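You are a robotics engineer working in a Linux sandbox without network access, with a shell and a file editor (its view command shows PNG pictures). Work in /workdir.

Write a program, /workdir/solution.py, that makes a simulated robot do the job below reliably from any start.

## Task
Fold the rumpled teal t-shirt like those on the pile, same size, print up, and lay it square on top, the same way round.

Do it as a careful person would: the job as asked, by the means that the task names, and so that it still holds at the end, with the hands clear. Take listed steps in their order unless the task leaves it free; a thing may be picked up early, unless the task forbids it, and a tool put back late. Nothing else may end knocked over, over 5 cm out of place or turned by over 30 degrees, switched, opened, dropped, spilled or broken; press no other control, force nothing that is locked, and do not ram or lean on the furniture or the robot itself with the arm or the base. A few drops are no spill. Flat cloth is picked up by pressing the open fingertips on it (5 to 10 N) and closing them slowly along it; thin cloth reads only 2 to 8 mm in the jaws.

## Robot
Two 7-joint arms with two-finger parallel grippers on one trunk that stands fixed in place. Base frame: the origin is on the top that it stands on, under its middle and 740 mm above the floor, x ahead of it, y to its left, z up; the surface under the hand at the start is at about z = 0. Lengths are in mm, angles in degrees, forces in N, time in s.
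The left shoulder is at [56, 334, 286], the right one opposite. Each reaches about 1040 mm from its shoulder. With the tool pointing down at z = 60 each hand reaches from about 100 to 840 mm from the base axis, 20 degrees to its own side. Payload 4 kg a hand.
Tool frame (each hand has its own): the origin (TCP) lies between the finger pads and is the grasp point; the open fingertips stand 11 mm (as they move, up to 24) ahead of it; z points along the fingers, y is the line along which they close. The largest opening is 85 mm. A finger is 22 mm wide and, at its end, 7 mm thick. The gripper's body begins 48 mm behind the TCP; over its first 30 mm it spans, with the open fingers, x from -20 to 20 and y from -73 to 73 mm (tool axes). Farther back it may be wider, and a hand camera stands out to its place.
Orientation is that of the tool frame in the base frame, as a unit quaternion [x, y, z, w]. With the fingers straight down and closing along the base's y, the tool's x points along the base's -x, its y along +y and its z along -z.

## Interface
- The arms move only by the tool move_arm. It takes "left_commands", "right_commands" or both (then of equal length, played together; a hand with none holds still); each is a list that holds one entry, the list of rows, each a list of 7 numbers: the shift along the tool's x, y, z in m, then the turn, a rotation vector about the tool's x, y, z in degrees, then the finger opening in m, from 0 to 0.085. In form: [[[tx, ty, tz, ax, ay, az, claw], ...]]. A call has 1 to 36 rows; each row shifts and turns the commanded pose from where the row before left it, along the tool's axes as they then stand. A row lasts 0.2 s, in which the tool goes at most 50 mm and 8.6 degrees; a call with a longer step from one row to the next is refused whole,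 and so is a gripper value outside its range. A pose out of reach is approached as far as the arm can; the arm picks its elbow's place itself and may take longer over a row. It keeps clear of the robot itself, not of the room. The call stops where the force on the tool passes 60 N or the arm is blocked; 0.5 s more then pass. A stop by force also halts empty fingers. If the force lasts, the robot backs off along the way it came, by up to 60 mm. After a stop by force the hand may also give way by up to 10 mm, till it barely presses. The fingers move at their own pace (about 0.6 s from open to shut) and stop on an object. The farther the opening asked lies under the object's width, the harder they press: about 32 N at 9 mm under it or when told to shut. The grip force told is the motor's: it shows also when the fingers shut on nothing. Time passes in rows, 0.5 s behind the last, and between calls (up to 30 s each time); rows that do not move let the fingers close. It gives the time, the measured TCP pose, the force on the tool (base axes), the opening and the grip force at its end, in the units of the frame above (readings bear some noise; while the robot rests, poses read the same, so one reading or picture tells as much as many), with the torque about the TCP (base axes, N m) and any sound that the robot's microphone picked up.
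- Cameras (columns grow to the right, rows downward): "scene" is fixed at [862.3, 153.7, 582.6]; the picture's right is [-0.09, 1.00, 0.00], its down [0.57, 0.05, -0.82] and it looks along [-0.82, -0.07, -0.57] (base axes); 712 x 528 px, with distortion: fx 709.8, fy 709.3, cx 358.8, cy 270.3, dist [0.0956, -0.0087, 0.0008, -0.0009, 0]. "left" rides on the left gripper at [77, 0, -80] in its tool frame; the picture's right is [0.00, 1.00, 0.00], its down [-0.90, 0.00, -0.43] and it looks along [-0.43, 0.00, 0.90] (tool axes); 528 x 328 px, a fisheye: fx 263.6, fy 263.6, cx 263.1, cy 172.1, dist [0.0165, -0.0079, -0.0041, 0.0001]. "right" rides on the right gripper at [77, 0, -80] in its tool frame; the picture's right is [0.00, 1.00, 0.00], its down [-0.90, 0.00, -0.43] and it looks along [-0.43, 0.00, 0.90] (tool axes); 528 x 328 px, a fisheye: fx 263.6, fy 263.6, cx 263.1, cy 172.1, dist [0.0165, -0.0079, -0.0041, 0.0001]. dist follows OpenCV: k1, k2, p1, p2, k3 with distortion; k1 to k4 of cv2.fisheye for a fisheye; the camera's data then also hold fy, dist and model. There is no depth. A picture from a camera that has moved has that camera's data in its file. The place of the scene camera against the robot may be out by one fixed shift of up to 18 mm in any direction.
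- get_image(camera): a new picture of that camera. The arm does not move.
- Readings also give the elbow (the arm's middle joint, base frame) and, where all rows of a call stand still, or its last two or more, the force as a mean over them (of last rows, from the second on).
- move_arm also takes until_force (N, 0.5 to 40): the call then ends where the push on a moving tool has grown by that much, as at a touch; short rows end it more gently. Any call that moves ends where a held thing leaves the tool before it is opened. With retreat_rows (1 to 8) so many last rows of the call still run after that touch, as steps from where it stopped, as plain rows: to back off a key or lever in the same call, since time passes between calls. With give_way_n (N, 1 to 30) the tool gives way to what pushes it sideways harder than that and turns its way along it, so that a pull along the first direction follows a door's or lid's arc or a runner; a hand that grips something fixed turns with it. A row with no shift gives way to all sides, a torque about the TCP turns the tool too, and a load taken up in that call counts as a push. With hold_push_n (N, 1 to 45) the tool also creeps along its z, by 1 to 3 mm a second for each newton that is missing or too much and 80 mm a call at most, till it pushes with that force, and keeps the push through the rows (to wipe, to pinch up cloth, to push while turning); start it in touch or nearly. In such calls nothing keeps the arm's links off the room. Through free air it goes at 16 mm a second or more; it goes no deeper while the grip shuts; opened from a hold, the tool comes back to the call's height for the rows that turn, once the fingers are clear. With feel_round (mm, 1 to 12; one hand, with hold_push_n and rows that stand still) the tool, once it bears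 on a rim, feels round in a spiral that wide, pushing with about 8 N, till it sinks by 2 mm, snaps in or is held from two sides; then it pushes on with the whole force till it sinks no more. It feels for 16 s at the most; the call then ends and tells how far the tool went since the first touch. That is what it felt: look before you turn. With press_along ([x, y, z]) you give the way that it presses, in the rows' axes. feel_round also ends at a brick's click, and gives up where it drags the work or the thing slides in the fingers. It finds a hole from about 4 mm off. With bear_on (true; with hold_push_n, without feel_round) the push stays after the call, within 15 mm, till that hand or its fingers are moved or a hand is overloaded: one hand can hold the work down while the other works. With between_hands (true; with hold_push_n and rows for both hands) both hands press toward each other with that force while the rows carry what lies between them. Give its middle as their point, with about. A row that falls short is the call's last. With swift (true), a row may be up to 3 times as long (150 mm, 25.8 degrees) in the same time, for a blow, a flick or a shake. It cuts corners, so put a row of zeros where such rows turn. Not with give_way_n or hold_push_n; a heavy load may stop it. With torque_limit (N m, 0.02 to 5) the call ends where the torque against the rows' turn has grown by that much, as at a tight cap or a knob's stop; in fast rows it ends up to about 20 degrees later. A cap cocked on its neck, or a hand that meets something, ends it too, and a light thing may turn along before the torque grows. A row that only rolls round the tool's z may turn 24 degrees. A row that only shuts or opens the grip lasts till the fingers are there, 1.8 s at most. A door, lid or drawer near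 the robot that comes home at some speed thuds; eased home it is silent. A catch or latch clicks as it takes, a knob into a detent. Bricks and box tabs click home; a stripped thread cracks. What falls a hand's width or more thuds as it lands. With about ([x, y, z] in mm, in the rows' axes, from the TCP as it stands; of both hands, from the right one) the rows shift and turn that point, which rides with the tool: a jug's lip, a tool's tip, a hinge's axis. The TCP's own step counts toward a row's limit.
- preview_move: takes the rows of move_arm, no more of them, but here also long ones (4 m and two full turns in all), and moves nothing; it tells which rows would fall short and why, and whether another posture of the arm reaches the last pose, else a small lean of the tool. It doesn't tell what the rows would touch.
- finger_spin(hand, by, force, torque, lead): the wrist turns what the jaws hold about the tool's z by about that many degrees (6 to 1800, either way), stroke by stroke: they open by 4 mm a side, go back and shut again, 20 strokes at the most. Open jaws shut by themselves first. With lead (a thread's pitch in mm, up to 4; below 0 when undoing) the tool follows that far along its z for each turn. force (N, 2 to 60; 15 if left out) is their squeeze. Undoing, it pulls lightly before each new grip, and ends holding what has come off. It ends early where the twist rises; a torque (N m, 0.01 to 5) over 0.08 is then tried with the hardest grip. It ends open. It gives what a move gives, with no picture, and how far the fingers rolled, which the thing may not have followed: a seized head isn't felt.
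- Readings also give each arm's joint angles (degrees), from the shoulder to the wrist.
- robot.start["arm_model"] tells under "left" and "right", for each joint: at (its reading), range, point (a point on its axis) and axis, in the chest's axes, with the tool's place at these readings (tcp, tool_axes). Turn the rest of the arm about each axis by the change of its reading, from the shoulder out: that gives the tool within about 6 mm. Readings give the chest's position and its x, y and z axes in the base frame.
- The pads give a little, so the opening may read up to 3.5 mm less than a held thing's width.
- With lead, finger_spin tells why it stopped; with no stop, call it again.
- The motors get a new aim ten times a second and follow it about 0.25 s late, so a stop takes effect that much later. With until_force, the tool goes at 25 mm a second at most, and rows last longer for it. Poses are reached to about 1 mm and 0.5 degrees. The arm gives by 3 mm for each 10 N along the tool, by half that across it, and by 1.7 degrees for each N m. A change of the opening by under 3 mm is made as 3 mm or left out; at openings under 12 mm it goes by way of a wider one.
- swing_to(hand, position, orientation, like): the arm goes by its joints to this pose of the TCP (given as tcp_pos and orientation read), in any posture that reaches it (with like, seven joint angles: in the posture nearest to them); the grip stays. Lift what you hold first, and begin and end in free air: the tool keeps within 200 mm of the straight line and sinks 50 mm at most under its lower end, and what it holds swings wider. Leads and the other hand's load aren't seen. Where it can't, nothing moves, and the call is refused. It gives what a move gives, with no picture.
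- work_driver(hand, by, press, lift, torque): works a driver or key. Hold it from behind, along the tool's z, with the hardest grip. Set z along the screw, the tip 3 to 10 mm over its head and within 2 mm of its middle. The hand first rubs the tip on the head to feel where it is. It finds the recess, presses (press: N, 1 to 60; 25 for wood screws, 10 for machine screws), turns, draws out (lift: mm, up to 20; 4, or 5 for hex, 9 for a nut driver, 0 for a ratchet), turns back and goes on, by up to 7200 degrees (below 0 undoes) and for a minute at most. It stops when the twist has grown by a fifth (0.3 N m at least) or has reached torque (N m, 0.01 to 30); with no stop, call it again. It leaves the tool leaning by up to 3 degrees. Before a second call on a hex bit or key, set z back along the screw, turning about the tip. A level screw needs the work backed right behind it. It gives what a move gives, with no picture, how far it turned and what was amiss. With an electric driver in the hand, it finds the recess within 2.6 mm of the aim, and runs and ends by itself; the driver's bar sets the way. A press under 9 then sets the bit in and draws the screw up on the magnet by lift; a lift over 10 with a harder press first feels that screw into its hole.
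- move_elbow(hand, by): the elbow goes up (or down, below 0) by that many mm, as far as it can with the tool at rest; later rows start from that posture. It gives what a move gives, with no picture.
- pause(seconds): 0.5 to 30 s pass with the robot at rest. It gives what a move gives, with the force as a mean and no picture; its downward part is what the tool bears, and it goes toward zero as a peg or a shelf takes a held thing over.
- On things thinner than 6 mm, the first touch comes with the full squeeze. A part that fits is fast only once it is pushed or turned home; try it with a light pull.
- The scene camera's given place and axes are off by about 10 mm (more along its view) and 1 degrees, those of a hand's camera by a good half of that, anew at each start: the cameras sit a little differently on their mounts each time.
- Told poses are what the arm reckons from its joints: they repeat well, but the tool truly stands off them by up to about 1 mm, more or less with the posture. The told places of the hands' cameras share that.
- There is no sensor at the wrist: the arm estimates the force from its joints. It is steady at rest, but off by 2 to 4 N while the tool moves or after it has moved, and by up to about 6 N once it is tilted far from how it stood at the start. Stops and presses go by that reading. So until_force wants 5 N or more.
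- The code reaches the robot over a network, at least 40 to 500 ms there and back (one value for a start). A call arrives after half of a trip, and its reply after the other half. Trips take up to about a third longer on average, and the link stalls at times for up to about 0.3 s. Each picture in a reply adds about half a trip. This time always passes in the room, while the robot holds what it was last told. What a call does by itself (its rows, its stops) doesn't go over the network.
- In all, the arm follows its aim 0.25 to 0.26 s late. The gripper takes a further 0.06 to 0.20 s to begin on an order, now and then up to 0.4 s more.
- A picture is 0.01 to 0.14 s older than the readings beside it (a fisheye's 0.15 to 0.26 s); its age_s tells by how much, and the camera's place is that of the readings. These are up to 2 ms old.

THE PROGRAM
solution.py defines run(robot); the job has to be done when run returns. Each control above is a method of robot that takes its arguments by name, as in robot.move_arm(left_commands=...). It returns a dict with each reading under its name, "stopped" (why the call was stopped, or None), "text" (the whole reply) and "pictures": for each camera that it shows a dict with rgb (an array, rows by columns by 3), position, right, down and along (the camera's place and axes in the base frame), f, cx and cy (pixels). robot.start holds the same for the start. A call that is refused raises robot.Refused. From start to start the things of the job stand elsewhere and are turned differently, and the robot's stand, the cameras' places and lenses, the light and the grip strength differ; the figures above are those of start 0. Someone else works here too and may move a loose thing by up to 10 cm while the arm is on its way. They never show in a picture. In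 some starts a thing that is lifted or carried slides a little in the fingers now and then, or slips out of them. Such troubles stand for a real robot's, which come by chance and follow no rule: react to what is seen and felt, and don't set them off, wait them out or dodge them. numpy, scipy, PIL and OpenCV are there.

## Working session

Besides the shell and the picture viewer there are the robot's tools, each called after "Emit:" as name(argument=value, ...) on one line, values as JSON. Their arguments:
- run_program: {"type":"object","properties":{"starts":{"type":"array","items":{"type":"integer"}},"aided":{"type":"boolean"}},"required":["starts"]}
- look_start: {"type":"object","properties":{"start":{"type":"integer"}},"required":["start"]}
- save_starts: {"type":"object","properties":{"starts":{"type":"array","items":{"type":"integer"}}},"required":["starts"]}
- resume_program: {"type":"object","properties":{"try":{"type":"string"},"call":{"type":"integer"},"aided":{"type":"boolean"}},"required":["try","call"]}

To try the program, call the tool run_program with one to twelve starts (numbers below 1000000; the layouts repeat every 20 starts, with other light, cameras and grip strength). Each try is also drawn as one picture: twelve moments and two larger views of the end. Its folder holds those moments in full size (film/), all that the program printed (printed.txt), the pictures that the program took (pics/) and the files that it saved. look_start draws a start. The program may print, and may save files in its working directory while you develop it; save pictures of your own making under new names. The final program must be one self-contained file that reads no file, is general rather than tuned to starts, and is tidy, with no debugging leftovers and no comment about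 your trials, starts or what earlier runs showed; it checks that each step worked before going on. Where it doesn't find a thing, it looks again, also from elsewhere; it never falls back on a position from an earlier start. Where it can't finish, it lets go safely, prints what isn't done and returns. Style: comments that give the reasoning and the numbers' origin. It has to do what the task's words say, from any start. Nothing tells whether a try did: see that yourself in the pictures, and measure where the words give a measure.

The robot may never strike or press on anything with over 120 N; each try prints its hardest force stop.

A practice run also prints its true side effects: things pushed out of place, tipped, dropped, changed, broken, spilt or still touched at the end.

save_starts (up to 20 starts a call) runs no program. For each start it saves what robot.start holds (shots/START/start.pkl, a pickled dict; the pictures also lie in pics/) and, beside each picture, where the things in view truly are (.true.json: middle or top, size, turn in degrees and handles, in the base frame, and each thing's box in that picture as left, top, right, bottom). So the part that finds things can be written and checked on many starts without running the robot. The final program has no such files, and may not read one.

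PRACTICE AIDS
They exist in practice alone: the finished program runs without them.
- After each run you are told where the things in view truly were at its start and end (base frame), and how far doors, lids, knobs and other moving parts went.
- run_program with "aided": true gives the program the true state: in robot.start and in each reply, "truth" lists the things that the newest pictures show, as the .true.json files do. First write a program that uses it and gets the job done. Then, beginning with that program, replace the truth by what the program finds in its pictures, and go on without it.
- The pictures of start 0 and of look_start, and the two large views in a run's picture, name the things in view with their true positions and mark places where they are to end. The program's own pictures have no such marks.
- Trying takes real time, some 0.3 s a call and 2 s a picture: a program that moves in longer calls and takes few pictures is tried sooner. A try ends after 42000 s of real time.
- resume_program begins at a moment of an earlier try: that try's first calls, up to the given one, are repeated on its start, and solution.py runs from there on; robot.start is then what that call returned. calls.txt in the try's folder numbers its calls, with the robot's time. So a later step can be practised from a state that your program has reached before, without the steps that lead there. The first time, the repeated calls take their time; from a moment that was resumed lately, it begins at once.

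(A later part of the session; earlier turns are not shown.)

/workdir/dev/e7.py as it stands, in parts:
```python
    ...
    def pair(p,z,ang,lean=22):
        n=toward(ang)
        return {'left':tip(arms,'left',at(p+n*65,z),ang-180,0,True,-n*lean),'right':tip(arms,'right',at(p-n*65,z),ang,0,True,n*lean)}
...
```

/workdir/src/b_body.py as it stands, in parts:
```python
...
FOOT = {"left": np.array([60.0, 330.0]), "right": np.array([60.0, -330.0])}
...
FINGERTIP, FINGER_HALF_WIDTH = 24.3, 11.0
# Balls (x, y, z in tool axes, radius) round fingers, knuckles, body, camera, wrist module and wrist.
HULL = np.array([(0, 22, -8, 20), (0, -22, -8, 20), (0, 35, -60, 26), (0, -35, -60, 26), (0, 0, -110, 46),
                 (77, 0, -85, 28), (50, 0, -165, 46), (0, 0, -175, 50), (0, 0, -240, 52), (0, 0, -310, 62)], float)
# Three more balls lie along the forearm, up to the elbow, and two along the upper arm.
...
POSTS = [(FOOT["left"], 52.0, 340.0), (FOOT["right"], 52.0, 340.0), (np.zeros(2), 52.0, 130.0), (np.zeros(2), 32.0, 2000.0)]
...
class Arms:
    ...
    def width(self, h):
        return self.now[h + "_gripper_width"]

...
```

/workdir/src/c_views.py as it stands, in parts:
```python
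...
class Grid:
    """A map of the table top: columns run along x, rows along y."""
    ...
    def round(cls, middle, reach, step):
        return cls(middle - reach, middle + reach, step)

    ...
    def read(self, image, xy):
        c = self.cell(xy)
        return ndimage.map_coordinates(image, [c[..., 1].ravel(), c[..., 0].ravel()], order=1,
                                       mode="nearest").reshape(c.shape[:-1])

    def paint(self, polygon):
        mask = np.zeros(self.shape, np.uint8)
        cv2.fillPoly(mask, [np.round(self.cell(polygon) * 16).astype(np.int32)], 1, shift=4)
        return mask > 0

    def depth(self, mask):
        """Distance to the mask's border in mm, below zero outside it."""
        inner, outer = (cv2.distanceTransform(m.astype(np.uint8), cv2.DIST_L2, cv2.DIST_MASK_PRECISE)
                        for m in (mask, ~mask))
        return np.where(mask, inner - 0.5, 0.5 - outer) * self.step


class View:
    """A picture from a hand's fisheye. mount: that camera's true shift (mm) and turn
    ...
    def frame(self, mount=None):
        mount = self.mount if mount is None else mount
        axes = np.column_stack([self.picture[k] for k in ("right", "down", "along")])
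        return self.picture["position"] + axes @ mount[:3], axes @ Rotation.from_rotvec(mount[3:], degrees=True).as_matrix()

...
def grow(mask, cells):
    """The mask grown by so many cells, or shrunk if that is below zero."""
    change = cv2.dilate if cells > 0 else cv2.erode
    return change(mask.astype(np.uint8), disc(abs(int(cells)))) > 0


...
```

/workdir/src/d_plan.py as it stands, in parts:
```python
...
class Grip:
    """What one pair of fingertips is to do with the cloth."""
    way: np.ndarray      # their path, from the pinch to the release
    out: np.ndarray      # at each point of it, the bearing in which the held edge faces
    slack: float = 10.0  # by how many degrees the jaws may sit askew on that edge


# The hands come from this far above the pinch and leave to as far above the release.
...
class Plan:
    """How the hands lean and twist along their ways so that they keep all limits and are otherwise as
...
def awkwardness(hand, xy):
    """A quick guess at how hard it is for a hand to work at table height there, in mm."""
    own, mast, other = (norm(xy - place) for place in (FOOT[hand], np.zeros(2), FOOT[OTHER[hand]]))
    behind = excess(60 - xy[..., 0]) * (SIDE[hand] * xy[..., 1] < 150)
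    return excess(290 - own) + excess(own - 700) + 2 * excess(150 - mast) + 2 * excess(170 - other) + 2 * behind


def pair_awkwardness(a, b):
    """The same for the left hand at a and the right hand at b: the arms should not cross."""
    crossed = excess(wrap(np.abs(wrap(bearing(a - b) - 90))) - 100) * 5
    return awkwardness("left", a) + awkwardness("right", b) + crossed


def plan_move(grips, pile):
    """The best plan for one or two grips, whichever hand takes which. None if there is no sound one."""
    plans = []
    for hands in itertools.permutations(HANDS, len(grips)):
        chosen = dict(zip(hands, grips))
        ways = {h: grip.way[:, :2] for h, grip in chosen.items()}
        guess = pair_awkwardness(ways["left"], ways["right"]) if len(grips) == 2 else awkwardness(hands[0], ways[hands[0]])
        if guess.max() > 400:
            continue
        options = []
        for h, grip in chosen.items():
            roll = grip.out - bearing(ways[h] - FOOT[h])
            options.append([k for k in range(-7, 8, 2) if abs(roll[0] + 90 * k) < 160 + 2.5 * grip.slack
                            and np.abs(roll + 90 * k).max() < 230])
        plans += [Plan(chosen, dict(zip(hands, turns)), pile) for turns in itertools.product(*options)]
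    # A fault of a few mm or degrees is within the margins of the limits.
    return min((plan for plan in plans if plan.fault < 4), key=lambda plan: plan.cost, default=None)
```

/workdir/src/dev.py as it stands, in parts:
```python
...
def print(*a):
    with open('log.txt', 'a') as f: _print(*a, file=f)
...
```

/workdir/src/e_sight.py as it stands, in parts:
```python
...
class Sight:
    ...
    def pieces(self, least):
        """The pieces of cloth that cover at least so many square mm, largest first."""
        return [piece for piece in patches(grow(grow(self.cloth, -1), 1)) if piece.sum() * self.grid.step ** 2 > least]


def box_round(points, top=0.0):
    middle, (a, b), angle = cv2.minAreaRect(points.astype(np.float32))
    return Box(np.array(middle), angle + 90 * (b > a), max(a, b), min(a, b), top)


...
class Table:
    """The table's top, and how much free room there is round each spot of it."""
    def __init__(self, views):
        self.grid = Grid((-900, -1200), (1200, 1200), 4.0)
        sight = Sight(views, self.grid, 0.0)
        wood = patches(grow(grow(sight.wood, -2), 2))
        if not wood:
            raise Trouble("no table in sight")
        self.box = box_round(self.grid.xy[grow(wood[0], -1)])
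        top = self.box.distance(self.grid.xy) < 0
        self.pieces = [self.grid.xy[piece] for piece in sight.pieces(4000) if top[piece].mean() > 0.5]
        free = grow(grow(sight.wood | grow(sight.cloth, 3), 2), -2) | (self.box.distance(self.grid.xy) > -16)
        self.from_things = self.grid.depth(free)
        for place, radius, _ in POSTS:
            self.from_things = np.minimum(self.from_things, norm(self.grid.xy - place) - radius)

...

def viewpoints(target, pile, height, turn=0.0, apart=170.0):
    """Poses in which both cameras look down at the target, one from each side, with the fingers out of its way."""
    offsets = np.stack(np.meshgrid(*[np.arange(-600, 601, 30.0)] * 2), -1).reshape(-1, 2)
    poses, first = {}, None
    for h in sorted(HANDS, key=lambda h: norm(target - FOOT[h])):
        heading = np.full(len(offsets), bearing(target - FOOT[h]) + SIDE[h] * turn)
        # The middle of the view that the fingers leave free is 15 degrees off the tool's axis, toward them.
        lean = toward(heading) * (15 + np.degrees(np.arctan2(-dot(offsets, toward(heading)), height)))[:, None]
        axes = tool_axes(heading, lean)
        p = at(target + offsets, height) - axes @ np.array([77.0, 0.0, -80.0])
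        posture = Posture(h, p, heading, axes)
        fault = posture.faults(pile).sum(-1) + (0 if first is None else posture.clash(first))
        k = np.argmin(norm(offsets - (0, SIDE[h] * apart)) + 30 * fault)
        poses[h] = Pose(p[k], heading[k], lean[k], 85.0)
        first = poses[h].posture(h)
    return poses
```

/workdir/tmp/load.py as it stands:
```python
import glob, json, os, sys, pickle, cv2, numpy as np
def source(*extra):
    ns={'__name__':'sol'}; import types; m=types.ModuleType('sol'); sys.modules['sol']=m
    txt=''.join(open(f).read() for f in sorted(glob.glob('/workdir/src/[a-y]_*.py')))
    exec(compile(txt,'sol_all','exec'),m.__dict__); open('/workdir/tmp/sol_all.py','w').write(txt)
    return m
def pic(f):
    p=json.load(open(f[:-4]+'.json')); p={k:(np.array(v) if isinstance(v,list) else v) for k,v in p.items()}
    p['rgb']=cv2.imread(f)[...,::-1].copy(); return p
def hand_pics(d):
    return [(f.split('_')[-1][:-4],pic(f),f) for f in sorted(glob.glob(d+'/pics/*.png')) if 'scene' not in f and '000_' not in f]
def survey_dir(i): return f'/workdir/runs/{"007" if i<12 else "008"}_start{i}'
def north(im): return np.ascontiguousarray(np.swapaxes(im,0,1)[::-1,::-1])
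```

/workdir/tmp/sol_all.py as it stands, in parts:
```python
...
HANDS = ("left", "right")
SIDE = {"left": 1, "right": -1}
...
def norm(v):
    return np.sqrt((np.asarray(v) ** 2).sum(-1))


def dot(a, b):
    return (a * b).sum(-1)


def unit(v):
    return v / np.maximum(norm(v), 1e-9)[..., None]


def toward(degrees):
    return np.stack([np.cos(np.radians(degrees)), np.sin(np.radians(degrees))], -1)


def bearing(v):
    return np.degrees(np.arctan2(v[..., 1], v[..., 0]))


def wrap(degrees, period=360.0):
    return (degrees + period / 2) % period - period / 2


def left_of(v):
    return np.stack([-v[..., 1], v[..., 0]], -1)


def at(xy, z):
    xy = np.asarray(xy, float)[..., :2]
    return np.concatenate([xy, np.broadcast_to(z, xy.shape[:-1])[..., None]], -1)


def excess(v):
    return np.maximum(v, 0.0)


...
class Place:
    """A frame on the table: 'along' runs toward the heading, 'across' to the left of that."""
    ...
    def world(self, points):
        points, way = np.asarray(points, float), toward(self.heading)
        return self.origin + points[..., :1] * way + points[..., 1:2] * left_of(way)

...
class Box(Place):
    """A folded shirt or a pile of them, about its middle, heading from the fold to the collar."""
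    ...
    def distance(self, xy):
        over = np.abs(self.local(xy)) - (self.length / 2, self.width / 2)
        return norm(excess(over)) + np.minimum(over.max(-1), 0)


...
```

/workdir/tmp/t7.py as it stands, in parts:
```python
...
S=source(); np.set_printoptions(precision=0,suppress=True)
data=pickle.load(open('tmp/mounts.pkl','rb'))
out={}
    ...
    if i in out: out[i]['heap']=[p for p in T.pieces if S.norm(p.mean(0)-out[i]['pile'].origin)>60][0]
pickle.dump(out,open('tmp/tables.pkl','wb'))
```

View /workdir/tmp/a.png

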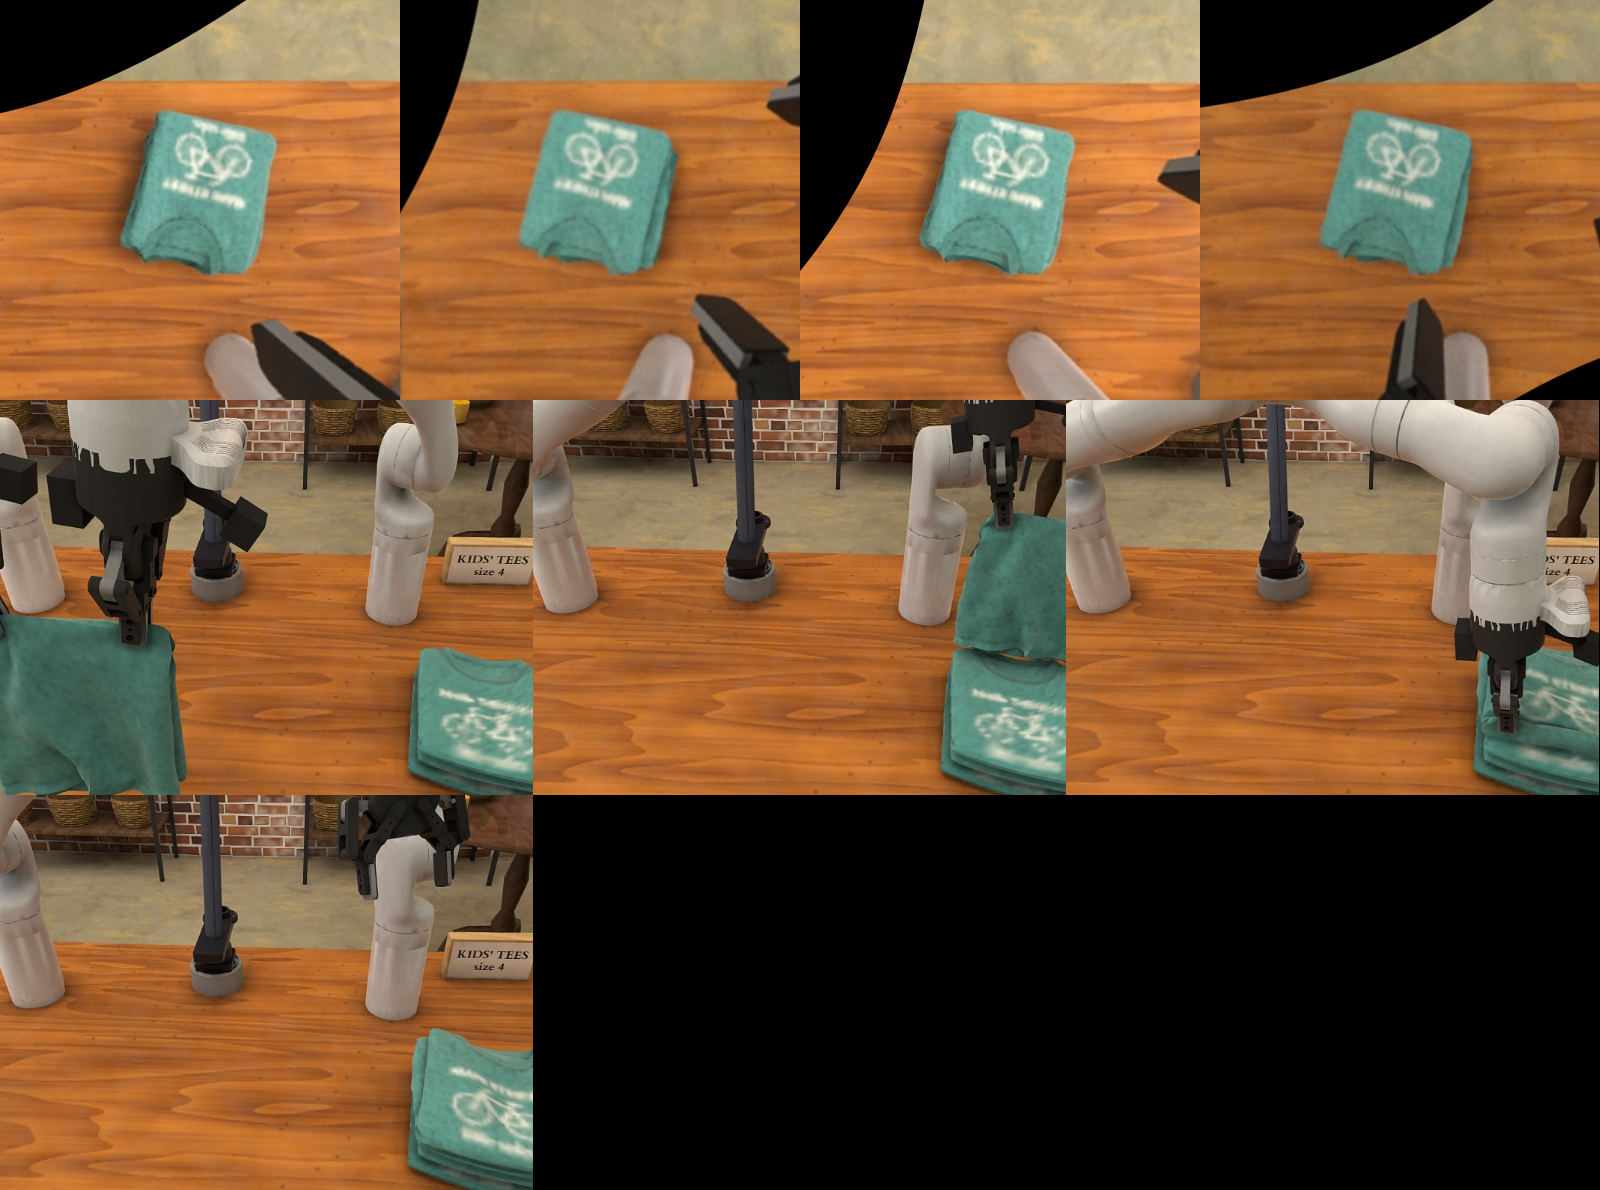

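```bash
cd /workdir; python3 - <<'E'
s=open('src/b_body.py').read()
s=s.replace("# Balls (x, y, z in tool axes, radius) round fingers, knuckles, body, camera, wrist module and wrist.","# Balls (x, y, z in tool axes, radius) round fingers, knuckles, body, plug, camera, wrist module and wrist.")
s=s.replace("                 (77, 0, -85, 28),","                 (-42, 0, -122, 20), (77, 0, -85, 26),")
open('src/b_body.py','w').write(s)

s=open('src/d_plan.py').read()
a=s.index('def plan_move')
s=s[:a]+'''def plan_move(choices, pile):
    """The best plan for any of the choices, each a grip for one hand or both. None if there is no sound one."""
    plans = []
    for grips in choices:
        ways = {h: grip.way[:, :2] for h, grip in grips.items()}
        low = np.all([grip.way[:, 2] < 150 for grip in grips.values()], 0)
        guess = pair_awkwardness(ways["left"], ways["right"]) if len(grips) == 2 else awkwardness(*next(iter(ways.items())))
        if guess[low].max() > 400:
            continue
        options = []
        for h, grip in grips.items():
            roll = grip.out - bearing(ways[h] - FOOT[h])
            options.append([k for k in range(-9, 10, 2) if abs(roll[0] + 90 * k) < 160 + 2.5 * grip.slack
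                            and np.abs(roll + 90 * k).max() < 230])
        plans += [Plan(grips, dict(zip(grips, turns)), pile) for turns in itertools.product(*options)]
    # A fault of a few mm or degrees is within the margins of the limits.
    return min((plan for plan in plans if plan.fault < 4), key=lambda plan: plan.cost, default=None)


def either_hand(grips):
    return [dict(zip(hands, grips)) for hands in itertools.permutations(HANDS, len(grips))]
'''
s=s.replace('''    slack: float = 10.0  # by how many degrees the jaws may sit askew on that edge
''','''    slack: float = 10.0  # by how many degrees the jaws may sit askew on that edge
    rest: int = 0        # the point at which hanging cloth is given time to stop swinging, if any
''')
open('src/d_plan.py','w').write(s)

s=open('src/e_sight.py').read()
a=s.index('        self.box = box_round(self.grid.xy[grow'); b=s.index('def viewpoints')
s=s[:a]+'''        # The views show the top's rim too, which makes it look some 8 mm larger on every side.
        self.from_edge = -box_round(self.grid.xy[grow(wood[0], -1)]).distance(self.grid.xy) - 8
        self.pieces = [self.grid.xy[piece] for piece in sight.pieces(4000) if (self.from_edge[piece] > 0).mean() > 0.5]
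        free = grow(grow(sight.wood | grow(sight.cloth, 3), 2), -2) | (self.from_edge < 12)
        self.from_fixtures = self.grid.depth(free)
        for place, radius, _ in POSTS:
            self.from_fixtures = np.minimum(self.from_fixtures, norm(self.grid.xy - place) - radius)
        self.from_things = self.from_fixtures

    def mark(self, pile):
        # The lower shirts stick out from under the top one by a finger's width.
        self.from_things = np.minimum(self.from_fixtures, pile.distance(self.grid.xy) - 12)

    def room(self, xy, overhang=0.0):
        """How far xy is from the nearest thing in the way, or from the table's edge moved out by overhang."""
        cells = np.clip(np.rint(self.grid.cell(xy)).astype(int), 0, np.array(self.grid.shape[::-1]) - 1)
        rows, columns = cells[..., 1], cells[..., 0]
        return np.minimum(self.from_things[rows, columns], self.from_edge[rows, columns] + overhang)


'''+s[b:]
open('src/e_sight.py','w').write(s)
E
cat > src/e_shirt.py <<'E'


# ---------------------------------------------------------------- the shirt's outline

# Half the outline of the shirt lying flat, in mm along it from the hem and across from its middle:
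# hem corner, armpit, the cuff's two corners, shoulder, the collar's side, back of the neck.
HALF_OUTLINE = np.array([(0, 0), (0, 155), (246, 157), (238, 197), (311, 250), (380, 135), (422, 53), (413, 0)], float)
OUTLINE = np.vstack([HALF_OUTLINE[:-1] * (1, -1), HALF_OUTLINE[:0:-1]])
HEM_CORNER, SLEEVE_TIP, LENGTH = HALF_OUTLINE[1], HALF_OUTLINE[4], 422.0
# The inner finger is set down this far inside an edge: enough for a firm hold, little enough to lie flat again.
INSET = 24.0


def trace(polygon, step):
    """Evenly spaced points round a counter-clockwise polygon, and the outward direction at each."""
    loop = np.vstack([polygon, polygon[:1]])
    run = np.concatenate([[0], np.cumsum(norm(np.diff(loop, axis=0)))])

    def sample(shift):
        return np.stack([np.interp(np.arange(0, run[-1], step) + shift, run, c, period=run[-1]) for c in loop.T], -1)
    return sample(0), -left_of(unit(sample(10) - sample(-10)))


class Cloth:
    """The shirt as it is seen lying on the table."""

    def __init__(self, sight, mask):
        self.sight, self.grid, self.mask = sight, sight.grid, mask
        self.points, self.ink = self.grid.xy[mask], self.grid.xy[mask & sight.ink]
        self.middle, self.area = self.points.mean(0), len(self.points) * self.grid.step ** 2
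        border = max(cv2.findContours(mask.astype(np.uint8), cv2.RETR_EXTERNAL, cv2.CHAIN_APPROX_NONE)[0], key=len)
        border = self.grid.place(border[:, 0])
        border = ndimage.gaussian_filter1d(border[::-1], 1.5, axis=0, mode="wrap")
        self.edge, self.normal = trace(border, 3.0)
        # The border runs through the outermost cells' middles.
        self.edge += self.normal * self.grid.step / 2
        self.tree = spatial.cKDTree(np.column_stack([self.edge, 22 * self.normal]))

    def ends(self):
        """The two points of the outline that lie farthest apart."""
        apart = norm(self.edge[:, None] - self.edge)
        return self.edge[list(np.unravel_index(np.argmax(apart), apart.shape))]

    def outermost(self, way, near=None, within=60.0):
        """The outline's point that lies farthest in that direction, of those near a place."""
        edge = self.edge if near is None else self.edge[norm(self.edge - near) < max(within, norm(self.edge - near).min() + 10)]
        return edge[np.argmax(edge @ way)]

    def bite(self, corner):
        """Where to pinch that corner, and the bearing in which it points."""
        inward = unit(self.points[norm(self.points - corner) < 45].mean(0) - corner)
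        return corner + inward * INSET, float(bearing(-inward))

    def fit(self, outline):
        """Where a shape lies of which at least a part shows in the outline. Best first."""
        points, normals = trace(outline, 10.0)
        centre, grid, guesses = points.mean(0), Grid.round(self.middle, 300, 10.0), []
        for heading in range(0, 360, 4):
            # Each pair of points that face the same way votes for a place.
            turn = Place(np.zeros(2), heading)
            i, j = np.nonzero(turn.world(normals) @ self.normal[::2].T > 0.97)
            votes = np.histogram2d(*grid.cell(self.edge[::2][j] - turn.world(points - centre)[i]).T, np.arange(61) - 0.5)[0]
            votes = ndimage.gaussian_filter(votes, 1.0)
            for cell in np.argwhere((votes == ndimage.maximum_filter(votes, 7)) & (votes > 0.7 * votes.max())):
                guesses.append((votes[tuple(cell)], Place(grid.place(cell) - turn.world(centre), heading)))
        chosen = []
        for _, guess in sorted(guesses, key=lambda guess: -guess[0]):
            if len(chosen) < 24 and not any(abs(wrap(guess.heading - c.heading)) < 9 and norm(guess.world(centre) - c.world(centre)) < 30
                                            for c in chosen):
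                chosen.append(guess)
        return sorted((Fit(self, outline, guess) for guess in chosen), key=lambda fit: -fit.score)


class Fit:
    """A shape laid over the cloth's outline, starting from a guess, and how well each stretch of it agrees."""

    def __init__(self, cloth, outline, place):
        self.cloth = cloth
        self.points, normals = trace(outline, 6.0)
        for reach in (25, 20, 16, 13, 12, 12):
            here, facing = place.world(self.points), Place(np.zeros(2), place.heading).world(normals)
            apart, nearest = cloth.tree.query(np.column_stack([here, 22 * facing]))
            self.agrees = np.exp(-(apart / reach) ** 2)
            pivot = here.mean(0)
            slopes = np.column_stack([facing, dot(left_of(here - pivot), facing) / 200])
            weighted = slopes.T * self.agrees
            step = np.linalg.solve(weighted @ slopes + 0.5 * np.eye(3), weighted @ dot(cloth.edge[nearest] - here, facing))
            turn = np.degrees(step[2] / 200)
            place = Place(Place(pivot + step[:2], turn).world(place.origin - pivot), place.heading + turn)
        self.place = place
        inside = cloth.grid.paint(place.world(outline))
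        cell = cloth.grid.step ** 2
        self.stray = (cloth.mask & ~grow(inside, round(10 / cloth.grid.step))).sum() * cell
        self.missing = (~cloth.mask & grow(inside, -round(10 / cloth.grid.step))).sum() * cell
        # The length of outline that agrees; cloth outside the shape counts against it.
        self.score = 6.0 * self.agrees.sum() - self.stray / 40

    def agreement(self, spot, within):
        return float(self.agrees[norm(self.points - spot) < within].mean())
E
cat > src/g_ways.py <<'E'


# ---------------------------------------------------------------- the ways of the fingertips

def fold_grips(picks, ends, height):
    """An edge goes over on an arc that is flatter than a half circle, so that it doesn't pull on the fold."""
    angle, grips = np.linspace(0, np.pi, 11), []
    for pick, end in zip(picks, ends):
        xy = pick + (end - pick) * ((1 - np.cos(angle)) / 2)[:, None]
        z = 0.375 * norm(end - pick) * np.sin(angle) + height * np.minimum(1, angle / 1.2)
        grips.append(Grip(at(xy, z), np.full(len(angle), bearing(pick - end))))
    return either_hand(grips)


def lay_grips(bites, middle, ends, travel, hang, drag, floor=0.0, height=10.0, slack=15.0):
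    """Peel the cloth off the table till it hangs free, and lay it down again while travelling on, so that it
    trails out flat behind the hands. bites: (place, bearing of the edge); middle: of the cloth as it lies;
    ends: where the fingertips let go; hang: the cloth's length below them; drag: how far its end is to slide."""
    picks, ends, way = np.array([bite[0] for bite in bites]), np.array(ends), toward(travel)
    first, last = picks.mean(0), ends.mean(0)
    # A hand that ends farther on has more cloth under it, and rides higher by as much.
    lead = (ends - last) @ way
    top, start = hang + floor + 25, last - way * (hang + drag)
    peak = first + unit(middle - first) * min(norm(middle - first), 0.5 * hang)
    peak += unit(start - peak) * min(norm(start - peak), 40)
    peel = np.array([(0, 0, 0), (0.15, 0.28, 0), (0.45, 0.58, 0.1), (0.8, 0.85, 0.3), (1, 1, 0.5)])
    down = np.array([(0.08, 0.9), (0.3, 0.72), (0.55, 0.5), (0.78, 0.28), (0.93, 0.12), (1, 0)])
    centre = np.vstack([at(first + (peak - first) * peel[:, :1], top * peel[:, 1]), at([(peak + start) / 2, start], top),
                        at(start + (last - start) * down[:, :1], floor + height + (hang - height) * down[:, 1])])
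    turned = np.concatenate([peel[:, 2], [0.8], np.ones(7)])
    raised = np.concatenate([peel[:, 1], np.ones(8)])
    landed = np.concatenate([np.zeros(7), np.pi / 2 * down[:, 0] ** 2])
    tilt = at(np.sin(landed)[:, None] * way, np.cos(landed) * raised)
    choices = []
    for hands in itertools.permutations(HANDS, len(bites)):
        if len(bites) == 1:
            turn, half, line = wrap(travel - bites[0][1], 180) * turned, np.zeros(len(turned)), 0.0
        else:
            # The line from the right hand to the left one turns the way round on which the arms don't cross.
            before, after = (SIDE[hands[0]] * (pair[0] - pair[1]) for pair in (picks, ends - lead[:, None] * way))
            line = 90 + wrap(bearing(before) - 90)
            turn = (90 + wrap(bearing(after) - 90) - line) * turned
            half = (norm(before) + (norm(after) - norm(before)) * turned) / 2
        choices.append({h: Grip(centre + at(SIDE[h] * half[:, None] * toward(line + turn), 0.0) + ahead * tilt, out + turn, slack, rest=6)
                        for h, (_, out), ahead in zip(hands, bites, lead)})
    return choices


def mirror(point, a, b):
    across = left_of(unit(b - a))
    return point - 2 * ((point - a) @ across) * across


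class Pattern:
    """The folds that bring the flat shirt to the size of those on the pile, in the shirt's own frame."""

    def __init__(self, pile):
        # The flaps spring open a little at the hem while the packet hangs, so the strip is folded narrower there.
        self.half_top, self.half_hem = pile.width / 2 - 2, pile.width / 2 - 11
        self.length = pile.length + 4
        # The two hands hold the strip's ends this far from its middle, where the flaps are.
        self.spread = 62.0

    def crease(self, side):
        return np.array([0, side * self.half_hem]), np.array([LENGTH, side * self.half_top])

    def outline(self, sides):
        """The outline with these sides folded in."""
        points = trace(OUTLINE, 4.0)[0]
        for side in sides:
            points = points[side * points[:, 1] < np.interp(points[:, 0], (0, LENGTH), (self.half_hem, self.half_top))]
        return points

    def side_picks(self, side):
        return np.array([SLEEVE_TIP - (4, INSET), HEM_CORNER + (15, -INSET)]) * (1, side)

    def side_fold(self, place, side, picks):
        return fold_grips(picks, [place.world(mirror(place.local(pick), *self.crease(side))) for pick in picks], 13.0)

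    def hem_fold(self, place, picks, collar):
        """collar: how far along the strip ends. The fold itself takes up some 8 mm of cloth."""
        local = place.local(picks)
        return fold_grips(picks, place.world(local * (-1, 1) + (2 * (collar - self.length) - 8, 0)), 28.0)

    def carry(self, packet, pile):
        """The packet is taken by its fold. Hanging, it shows the print to the side where the hem was; laid down
        travelling the other way, it comes to lie print up, with the fold where the hands end."""
        inset, spots = INSET + 2, np.array([self.spread, -self.spread])
        picks = packet.world(np.column_stack([np.full(2, inset - packet.length / 2), spots]))
        ends = pile.world(np.column_stack([np.full(2, inset - packet.length / 2), -spots]))
        return lay_grips([(pick, packet.heading + 180) for pick in picks], packet.origin, ends, pile.heading + 180,
                         hang=packet.length - inset, drag=10.0, floor=pile.top, height=20.0, slack=8.0)


def rank_places(table, needs, pairs, surcharge=None):
    """Places for a piece of work, best first. needs: (points, room wanted round them, overhang allowed);
    pairs: ways of two hands at table height. All in the place's own frame."""
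    spots = table.grid.xy[::4, ::4].reshape(-1, 2)
    spots = spots[(table.room(spots) > 0) & (norm(spots) < 900)]
    found = []
    for heading in range(0, 360, 6):
        place = Place(spots[:, None], float(heading))
        # Room that is short counts much; more of it than is needed still counts a little.
        short = np.concatenate([room - table.room(place.world(points), overhang) for points, room, overhang in needs], -1)
        cost = 6 * excess(short.max(-1)) + 2 * excess(short).sum(-1) + 0.5 * excess(short + 40).max(-1)
        keep = np.argsort(cost)[:250]
        place, cost = Place(spots[keep, None], float(heading)), cost[keep]
        for a, b in pairs:
            a, b = place.world(a), place.world(b)
            cost += np.minimum(pair_awkwardness(a, b).max(-1), pair_awkwardness(b, a).max(-1))
        if surcharge:
            cost += surcharge(place)
        found += [(c, Place(spot, float(heading))) for c, spot in zip(cost, spots[keep])]
    tried = []
    for cost, place in sorted(found, key=lambda entry: entry[0]):
        if not any(norm(place.origin - t.origin) < 45 and abs(wrap(place.heading - t.heading)) < 15 for t in tried):
            tried.append(place)
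            yield cost, place
E
cat > src/h_sites.py <<'E'


def flat_sites(table, pile, pattern, side):
    """Where to lay the shirt flat by that side, so that the hands can reach all that the folds need."""
    picks = {s: pattern.side_picks(s) for s in (1, -1)}
    pairs = [[np.array([pick, mirror(pick, *pattern.crease(s))]) for pick in picks[s]] for s in (1, -1)]
    fold = LENGTH - pattern.length
    pairs.append([np.array([(along, s * pattern.spread) for along in (INSET, fold + INSET, 2 * fold - INSET)]) for s in (1, -1)])
    # The outer finger comes down beside each edge that is pinched, and must find the table there.
    beside = np.array([SLEEVE_TIP + (0, 15), HEM_CORNER + (10, 15), (-15, pattern.spread)])
    needs = [(trace(OUTLINE, 45.0)[0], 8, 20), (np.vstack([beside, beside * (1, -1)]), 15, 0),
             (np.array([SLEEVE_TIP + (0, 45), SLEEVE_TIP + (-60, 20), HEM_CORNER + (10, 50)]) * (1, -side), 5, 100)]

    def turning(place):
        return 2 * excess(abs(wrap(place.heading - pile.heading - 180)) - 70)

    return rank_places(table, needs, pairs, turning)


def site_plans(site, pile, pattern):
    for s in (1, -1):
        yield plan_move(pattern.side_fold(site, s, site.world(pattern.side_picks(s))), pile)
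    yield plan_move(pattern.hem_fold(site, site.world([(INSET, pattern.spread), (INSET, -pattern.spread)]), LENGTH), pile)
    yield plan_move(pattern.carry(Box(site.world((LENGTH - pattern.length / 2, 0)), site.heading, pattern.length, pile.width, 20.0), pile), pile)
E
cat > tmp/t8.py <<'E'
import sys; sys.path.insert(0,'tmp')
from load import *; import time
S=source(); np.set_printoptions(precision=0,suppress=True)
data=pickle.load(open('tmp/mounts.pkl','rb'))
if len(sys.argv)>1:
    old=pickle.load(open('tmp/tables.pkl','rb'))
    for i in range(20):
        old[i]['table']=S.Table([S.View(p[0],p[1],data[i]['mounts'][p[0]]) for p in hand_pics(survey_dir(i))])
    pickle.dump(old,open('tmp/tables.pkl','wb'))
D=pickle.load(open('tmp/tables.pkl','rb')); ims=[]
for i in range(20):
    T,pile=D[i]['table'],D[i]['pile']; pile.length=223;pile.width=186; T.mark(pile); pat=S.Pattern(pile); g=T.grid
    im=np.dstack([(T.room(g.xy)>0)*120]*3).astype(np.uint8)
    for side,col in ((1,(0,255,0)),(-1,(0,128,255))):
        t=time.time(); c,site=next(S.flat_sites(T,pile,pat,side)); t1=time.time()-t
        cv2.polylines(im,[g.cell(site.world(S.OUTLINE)).astype(np.int32)],True,col,1)
        print(i,side,round(c),site.origin,site.heading,round(t1,1),end=' ')
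        if side==1: print([p and round(p.cost,1) for p in S.site_plans(site,pile,pat)],round(time.time()-t,1),end=' | ')
    print(flush=True)
    im=north(im[120:480,120:450]); cv2.putText(im,str(i),(5,35),0,1.2,(0,255,255),2); ims.append(im)
cv2.imwrite('tmp/a.png',np.vstack([np.hstack(ims[r*5:r*5+5]) for r in range(4)]))
E
python3 tmp/t8.py new | sed 's/np.float64//g'
```

```text
0 1 72 [140.   0.] 342.0 0.6 [(0.0), (0.0), (3.6), (1.1)] 4.9 | 0 -1 72 [140.   0.] 342.0 0.6 
1 1 394 [284. 368.] 348.0 0.5 [None, (0.5), (0.8), None] 4.2 | 1 -1 394 [284. 368.] 348.0 0.6 
2 1 122 [124.  16.] 24.0 0.6 [(0.3), (0.0), (3.2), None] 4.9 | 2 -1 122 [124.  16.] 24.0 0.6 
3 1 184 [268. 192.] 294.0 0.6 [(0.0), (0.7), (0.2), (0.6)] 6.6 | 3 -1 188 [444. 160.] 216.0 0.6 
4 1 33 [444. 224.] 228.0 0.5 [(0.0), (0.7), (0.5), (1.4)] 6.5 | 4 -1 33 [444. 224.] 228.0 0.5 
5 1 151 [620. 240.] 210.0 0.5 [(0.7), (1.8), None, None] 5.4 | 5 -1 151 [620. 240.] 210.0 0.6 
6 1 260 [444. 176.] 216.0 0.6 [(0.0), (1.0), (0.6), (2.5)] 7.7 | 6 -1 260 [444. 176.] 216.0 0.6 
7 1 76 [460. 240.] 228.0 0.5 [(0.0), (0.6), (0.4), (1.7)] 5.9 | 7 -1 76 [460. 240.] 228.0 0.6 
8 1 145 [444. 240.] 222.0 0.5 [(0.0), (2.1), (0.5), (2.5)] 7.1 | 8 -1 145 [444. 240.] 222.0 0.5 
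9 1 170 [444. 240.] 222.0 0.5 [(0.0), (2.1), (0.5), (2.0)] 6.8 | 9 -1 170 [444. 240.] 222.0 0.5 
10 1 120 [268. 208.] 306.0 0.5 [(0.0), (0.4), (0.4), (1.0)] 4.9 | 10 -1 129 [460. 192.] 222.0 0.5 
11 1 151 [412. 320.] 240.0 0.5 [(0.0), (1.7), (1.1), (2.2)] 6.8 | 11 -1 151 [412. 320.] 240.0 0.5 
12 1 55 [460. 240.] 228.0 0.5 [(0.0), (0.6), (0.4), (2.5)] 5.5 | 12 -1 55 [460. 240.] 228.0 0.5 
13 1 93 [124.  32.] 18.0 0.5 [(0.2), (0.0), (4.7), None] 6.8 | 13 -1 93 [124.  32.] 18.0 0.6 
14 1 181 [268. 224.] 24.0 0.5 [(0.2), (0.0), (2.7), None] 3.3 | 14 -1 181 [268. 224.] 24.0 0.5 
15 1 214 [140.  48.] 42.0 0.5 [(1.0), (0.0), (1.6), None] 5.0 | 15 -1 214 [140.  48.] 42.0 0.6 
16 1 181 [268. 224.] 24.0 0.5 [(0.2), (0.0), (2.5), None] 3.5 | 16 -1 181 [268. 224.] 24.0 0.6 
17 1 21 [188.   0.] 336.0 0.6 [(0.0), (0.0), (1.0), (0.4)] 5.8 | 17 -1 21 [188.   0.] 336.0 0.6 
18 1 195 [ 364. -448.] 96.0 0.6 [(1.1), (0.0), None, None] 4.4 | 18 -1 195 [ 364. -448.] 96.0 0.6 
19 1 85 [140.  32.] 24.0 0.5 [(0.2), (0.0), (2.8), (2.0)] 4.7 | 19 -1 85 [140.  32.] 24.0 0.5 
```

View /workdir/tmp/a.png

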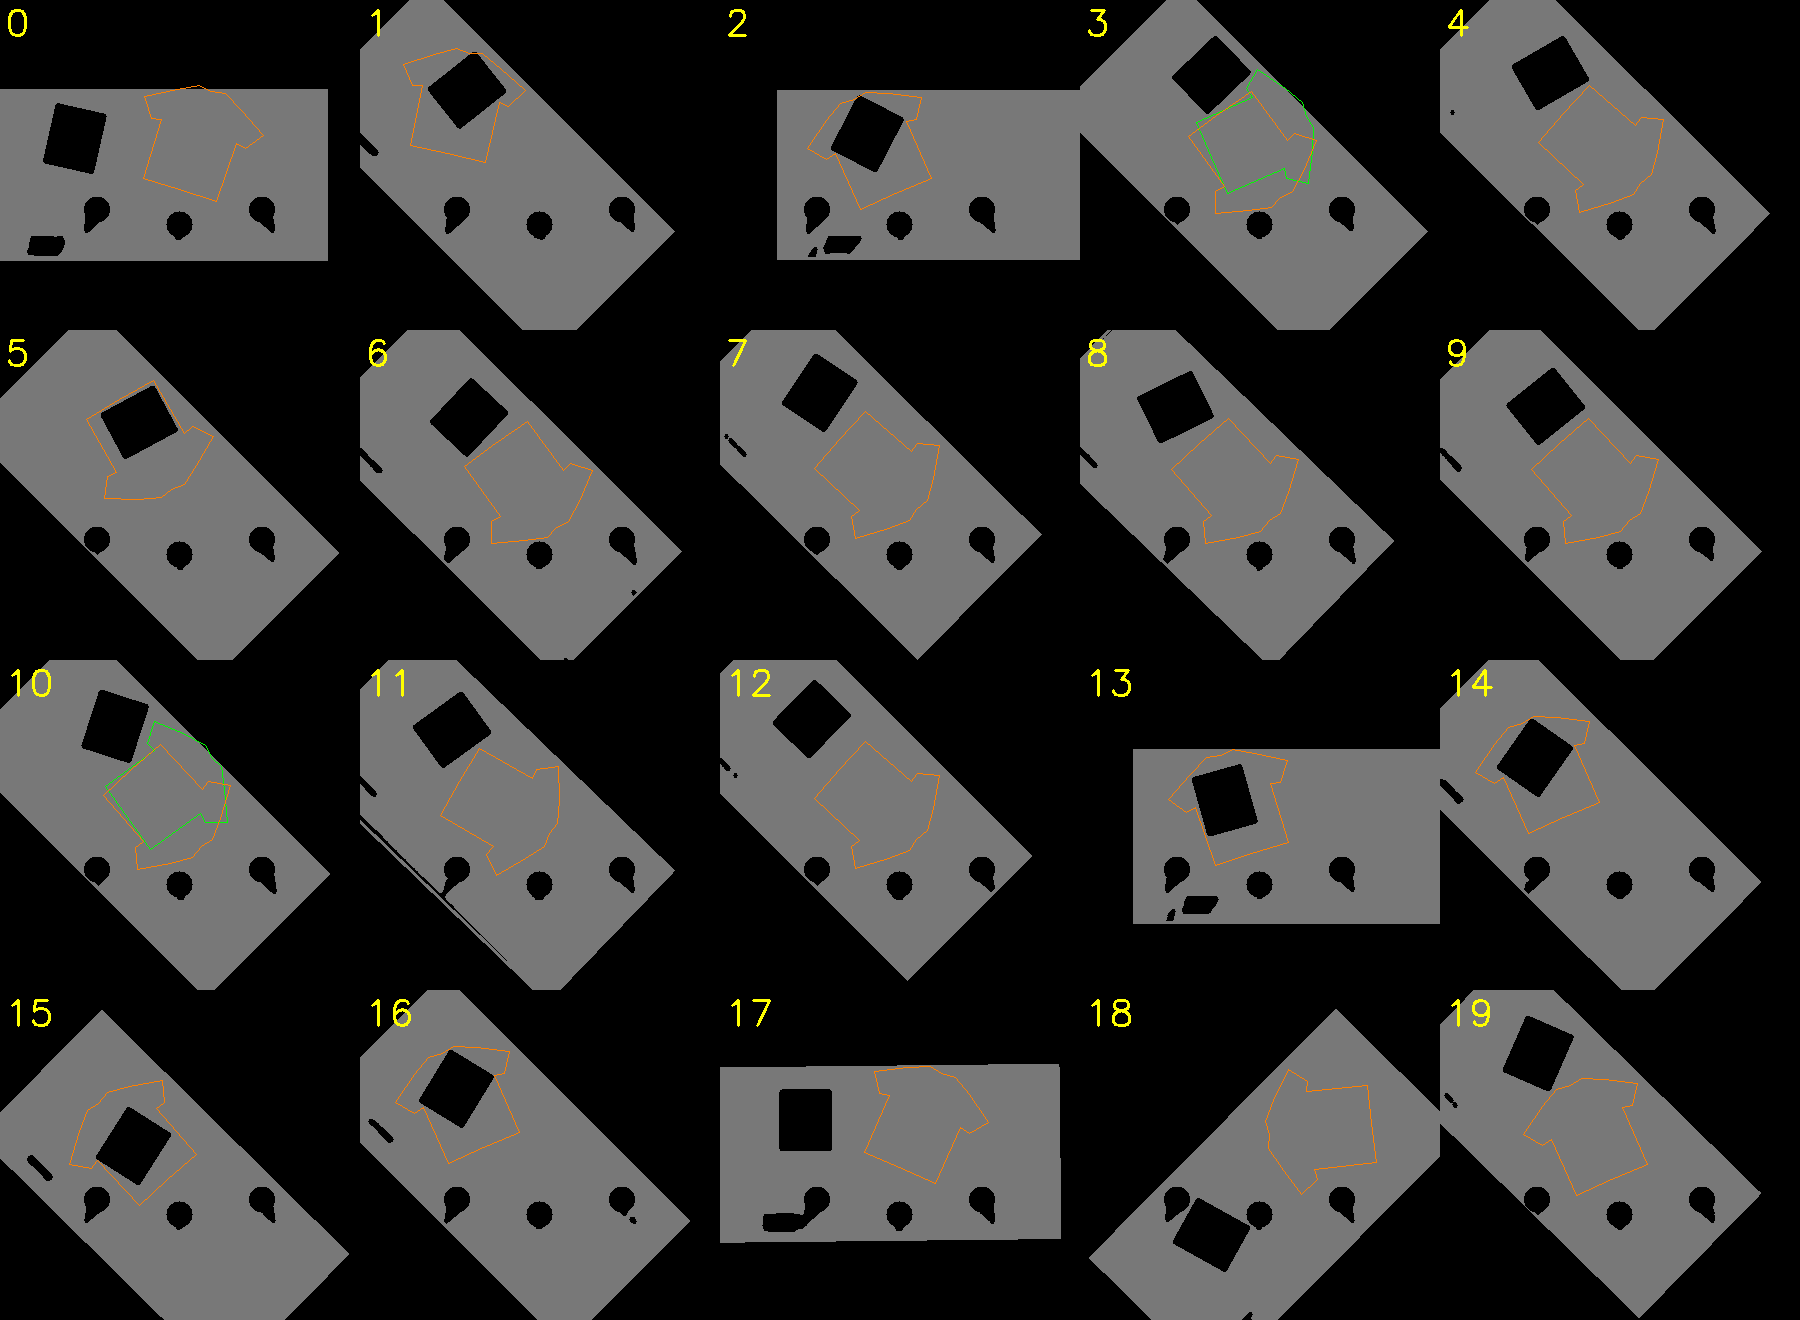

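```bash
cd /workdir; python3 - <<'E'
s=open('src/h_sites.py').read()
s=s.replace("needs = [(trace(OUTLINE, 45.0)[0], 8, 20), ","needs = [(trace(OUTLINE, 45.0)[0], 8, 20), (np.array([(110, 0), (210, 0), (310, 0)]), 100, 20), ")
open('src/h_sites.py','w').write(s)
E
python3 tmp/t8.py | sed 's/np.float64//g'
```

```text
0 1 72 [140.   0.] 342.0 0.5 [(0.0), (0.0), (3.6), (1.1)] 4.6 | 0 -1 72 [140.   0.] 342.0 0.6 
1 1 423 [220. 288.] 294.0 0.5 [(0.3), (2.3), (0.7), (0.9)] 5.9 | 1 -1 395 [444. 192.] 210.0 0.5 
2 1 250 [124. -80.] 330.0 0.5 [(0.0), (0.6), (3.7), (1.3)] 6.2 | 2 -1 317 [108. -96.] 330.0 0.5 
3 1 184 [268. 192.] 294.0 0.6 [(0.0), (0.7), (0.2), (0.6)] 5.9 | 3 -1 188 [444. 160.] 216.0 0.6 
4 1 33 [444. 224.] 228.0 0.5 [(0.0), (0.7), (0.5), (1.4)] 6.2 | 4 -1 33 [444. 224.] 228.0 0.5 
5 1 345 [204. 192.] 288.0 0.5 [(1.0), (1.3), (0.2), (1.0)] 5.1 | 5 -1 354 [ 444. -144.] 144.0 0.6 
6 1 260 [444. 176.] 216.0 0.5 [(0.0), (1.0), (0.6), (2.5)] 6.8 | 6 -1 260 [444. 176.] 216.0 0.5 
7 1 76 [460. 240.] 228.0 0.5 [(0.0), (0.6), (0.4), (1.7)] 5.4 | 7 -1 76 [460. 240.] 228.0 0.5 
8 1 145 [444. 240.] 222.0 0.5 [(0.0), (2.1), (0.5), (2.5)] 6.5 | 8 -1 145 [444. 240.] 222.0 0.5 
9 1 170 [444. 240.] 222.0 0.5 [(0.0), (2.1), (0.5), (2.0)] 6.7 | 9 -1 170 [444. 240.] 222.0 0.5 
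10 1 120 [268. 208.] 306.0 0.5 [(0.0), (0.4), (0.4), (1.0)] 4.8 | 10 -1 129 [460. 192.] 222.0 0.5 
11 1 151 [412. 320.] 240.0 0.5 [(0.0), (1.7), (1.1), (2.2)] 6.7 | 11 -1 151 [412. 320.] 240.0 0.5 
12 1 55 [460. 240.] 228.0 0.5 [(0.0), (0.6), (0.4), (2.5)] 5.3 | 12 -1 55 [460. 240.] 228.0 0.5 
13 1 274 [ 332. -416.] 102.0 0.6 [(8.2), (0.0), (8.6), (0.8)] 5.0 | 13 -1 274 [ 332. -416.] 102.0 0.6 
14 1 246 [444. 192.] 216.0 0.6 [(0.0), (1.6), (0.5), (2.6)] 7.2 | 14 -1 246 [444. 192.] 216.0 0.6 
15 1 968 [284. 304.] 60.0 0.6 [(3.7), (0.0), None, None] 3.2 | 15 -1 965 [396. 464.] 306.0 0.6 
16 1 274 [188. 192.] 318.0 0.6 [(0.2), (0.4), (0.7), (0.8)] 4.7 | 16 -1 320 [444. 176.] 216.0 0.6 
17 1 21 [188.   0.] 336.0 0.6 [(0.0), (0.0), (1.0), (0.4)] 6.0 | 17 -1 21 [188.   0.] 336.0 0.6 
18 1 195 [ 364. -448.] 96.0 0.6 [(1.1), (0.0), None, None] 4.4 | 18 -1 195 [ 364. -448.] 96.0 0.6 
19 1 85 [140.  32.] 24.0 0.5 [(0.2), (0.0), (2.8), (2.0)] 4.7 | 19 -1 85 [140.  32.] 24.0 0.5 
```

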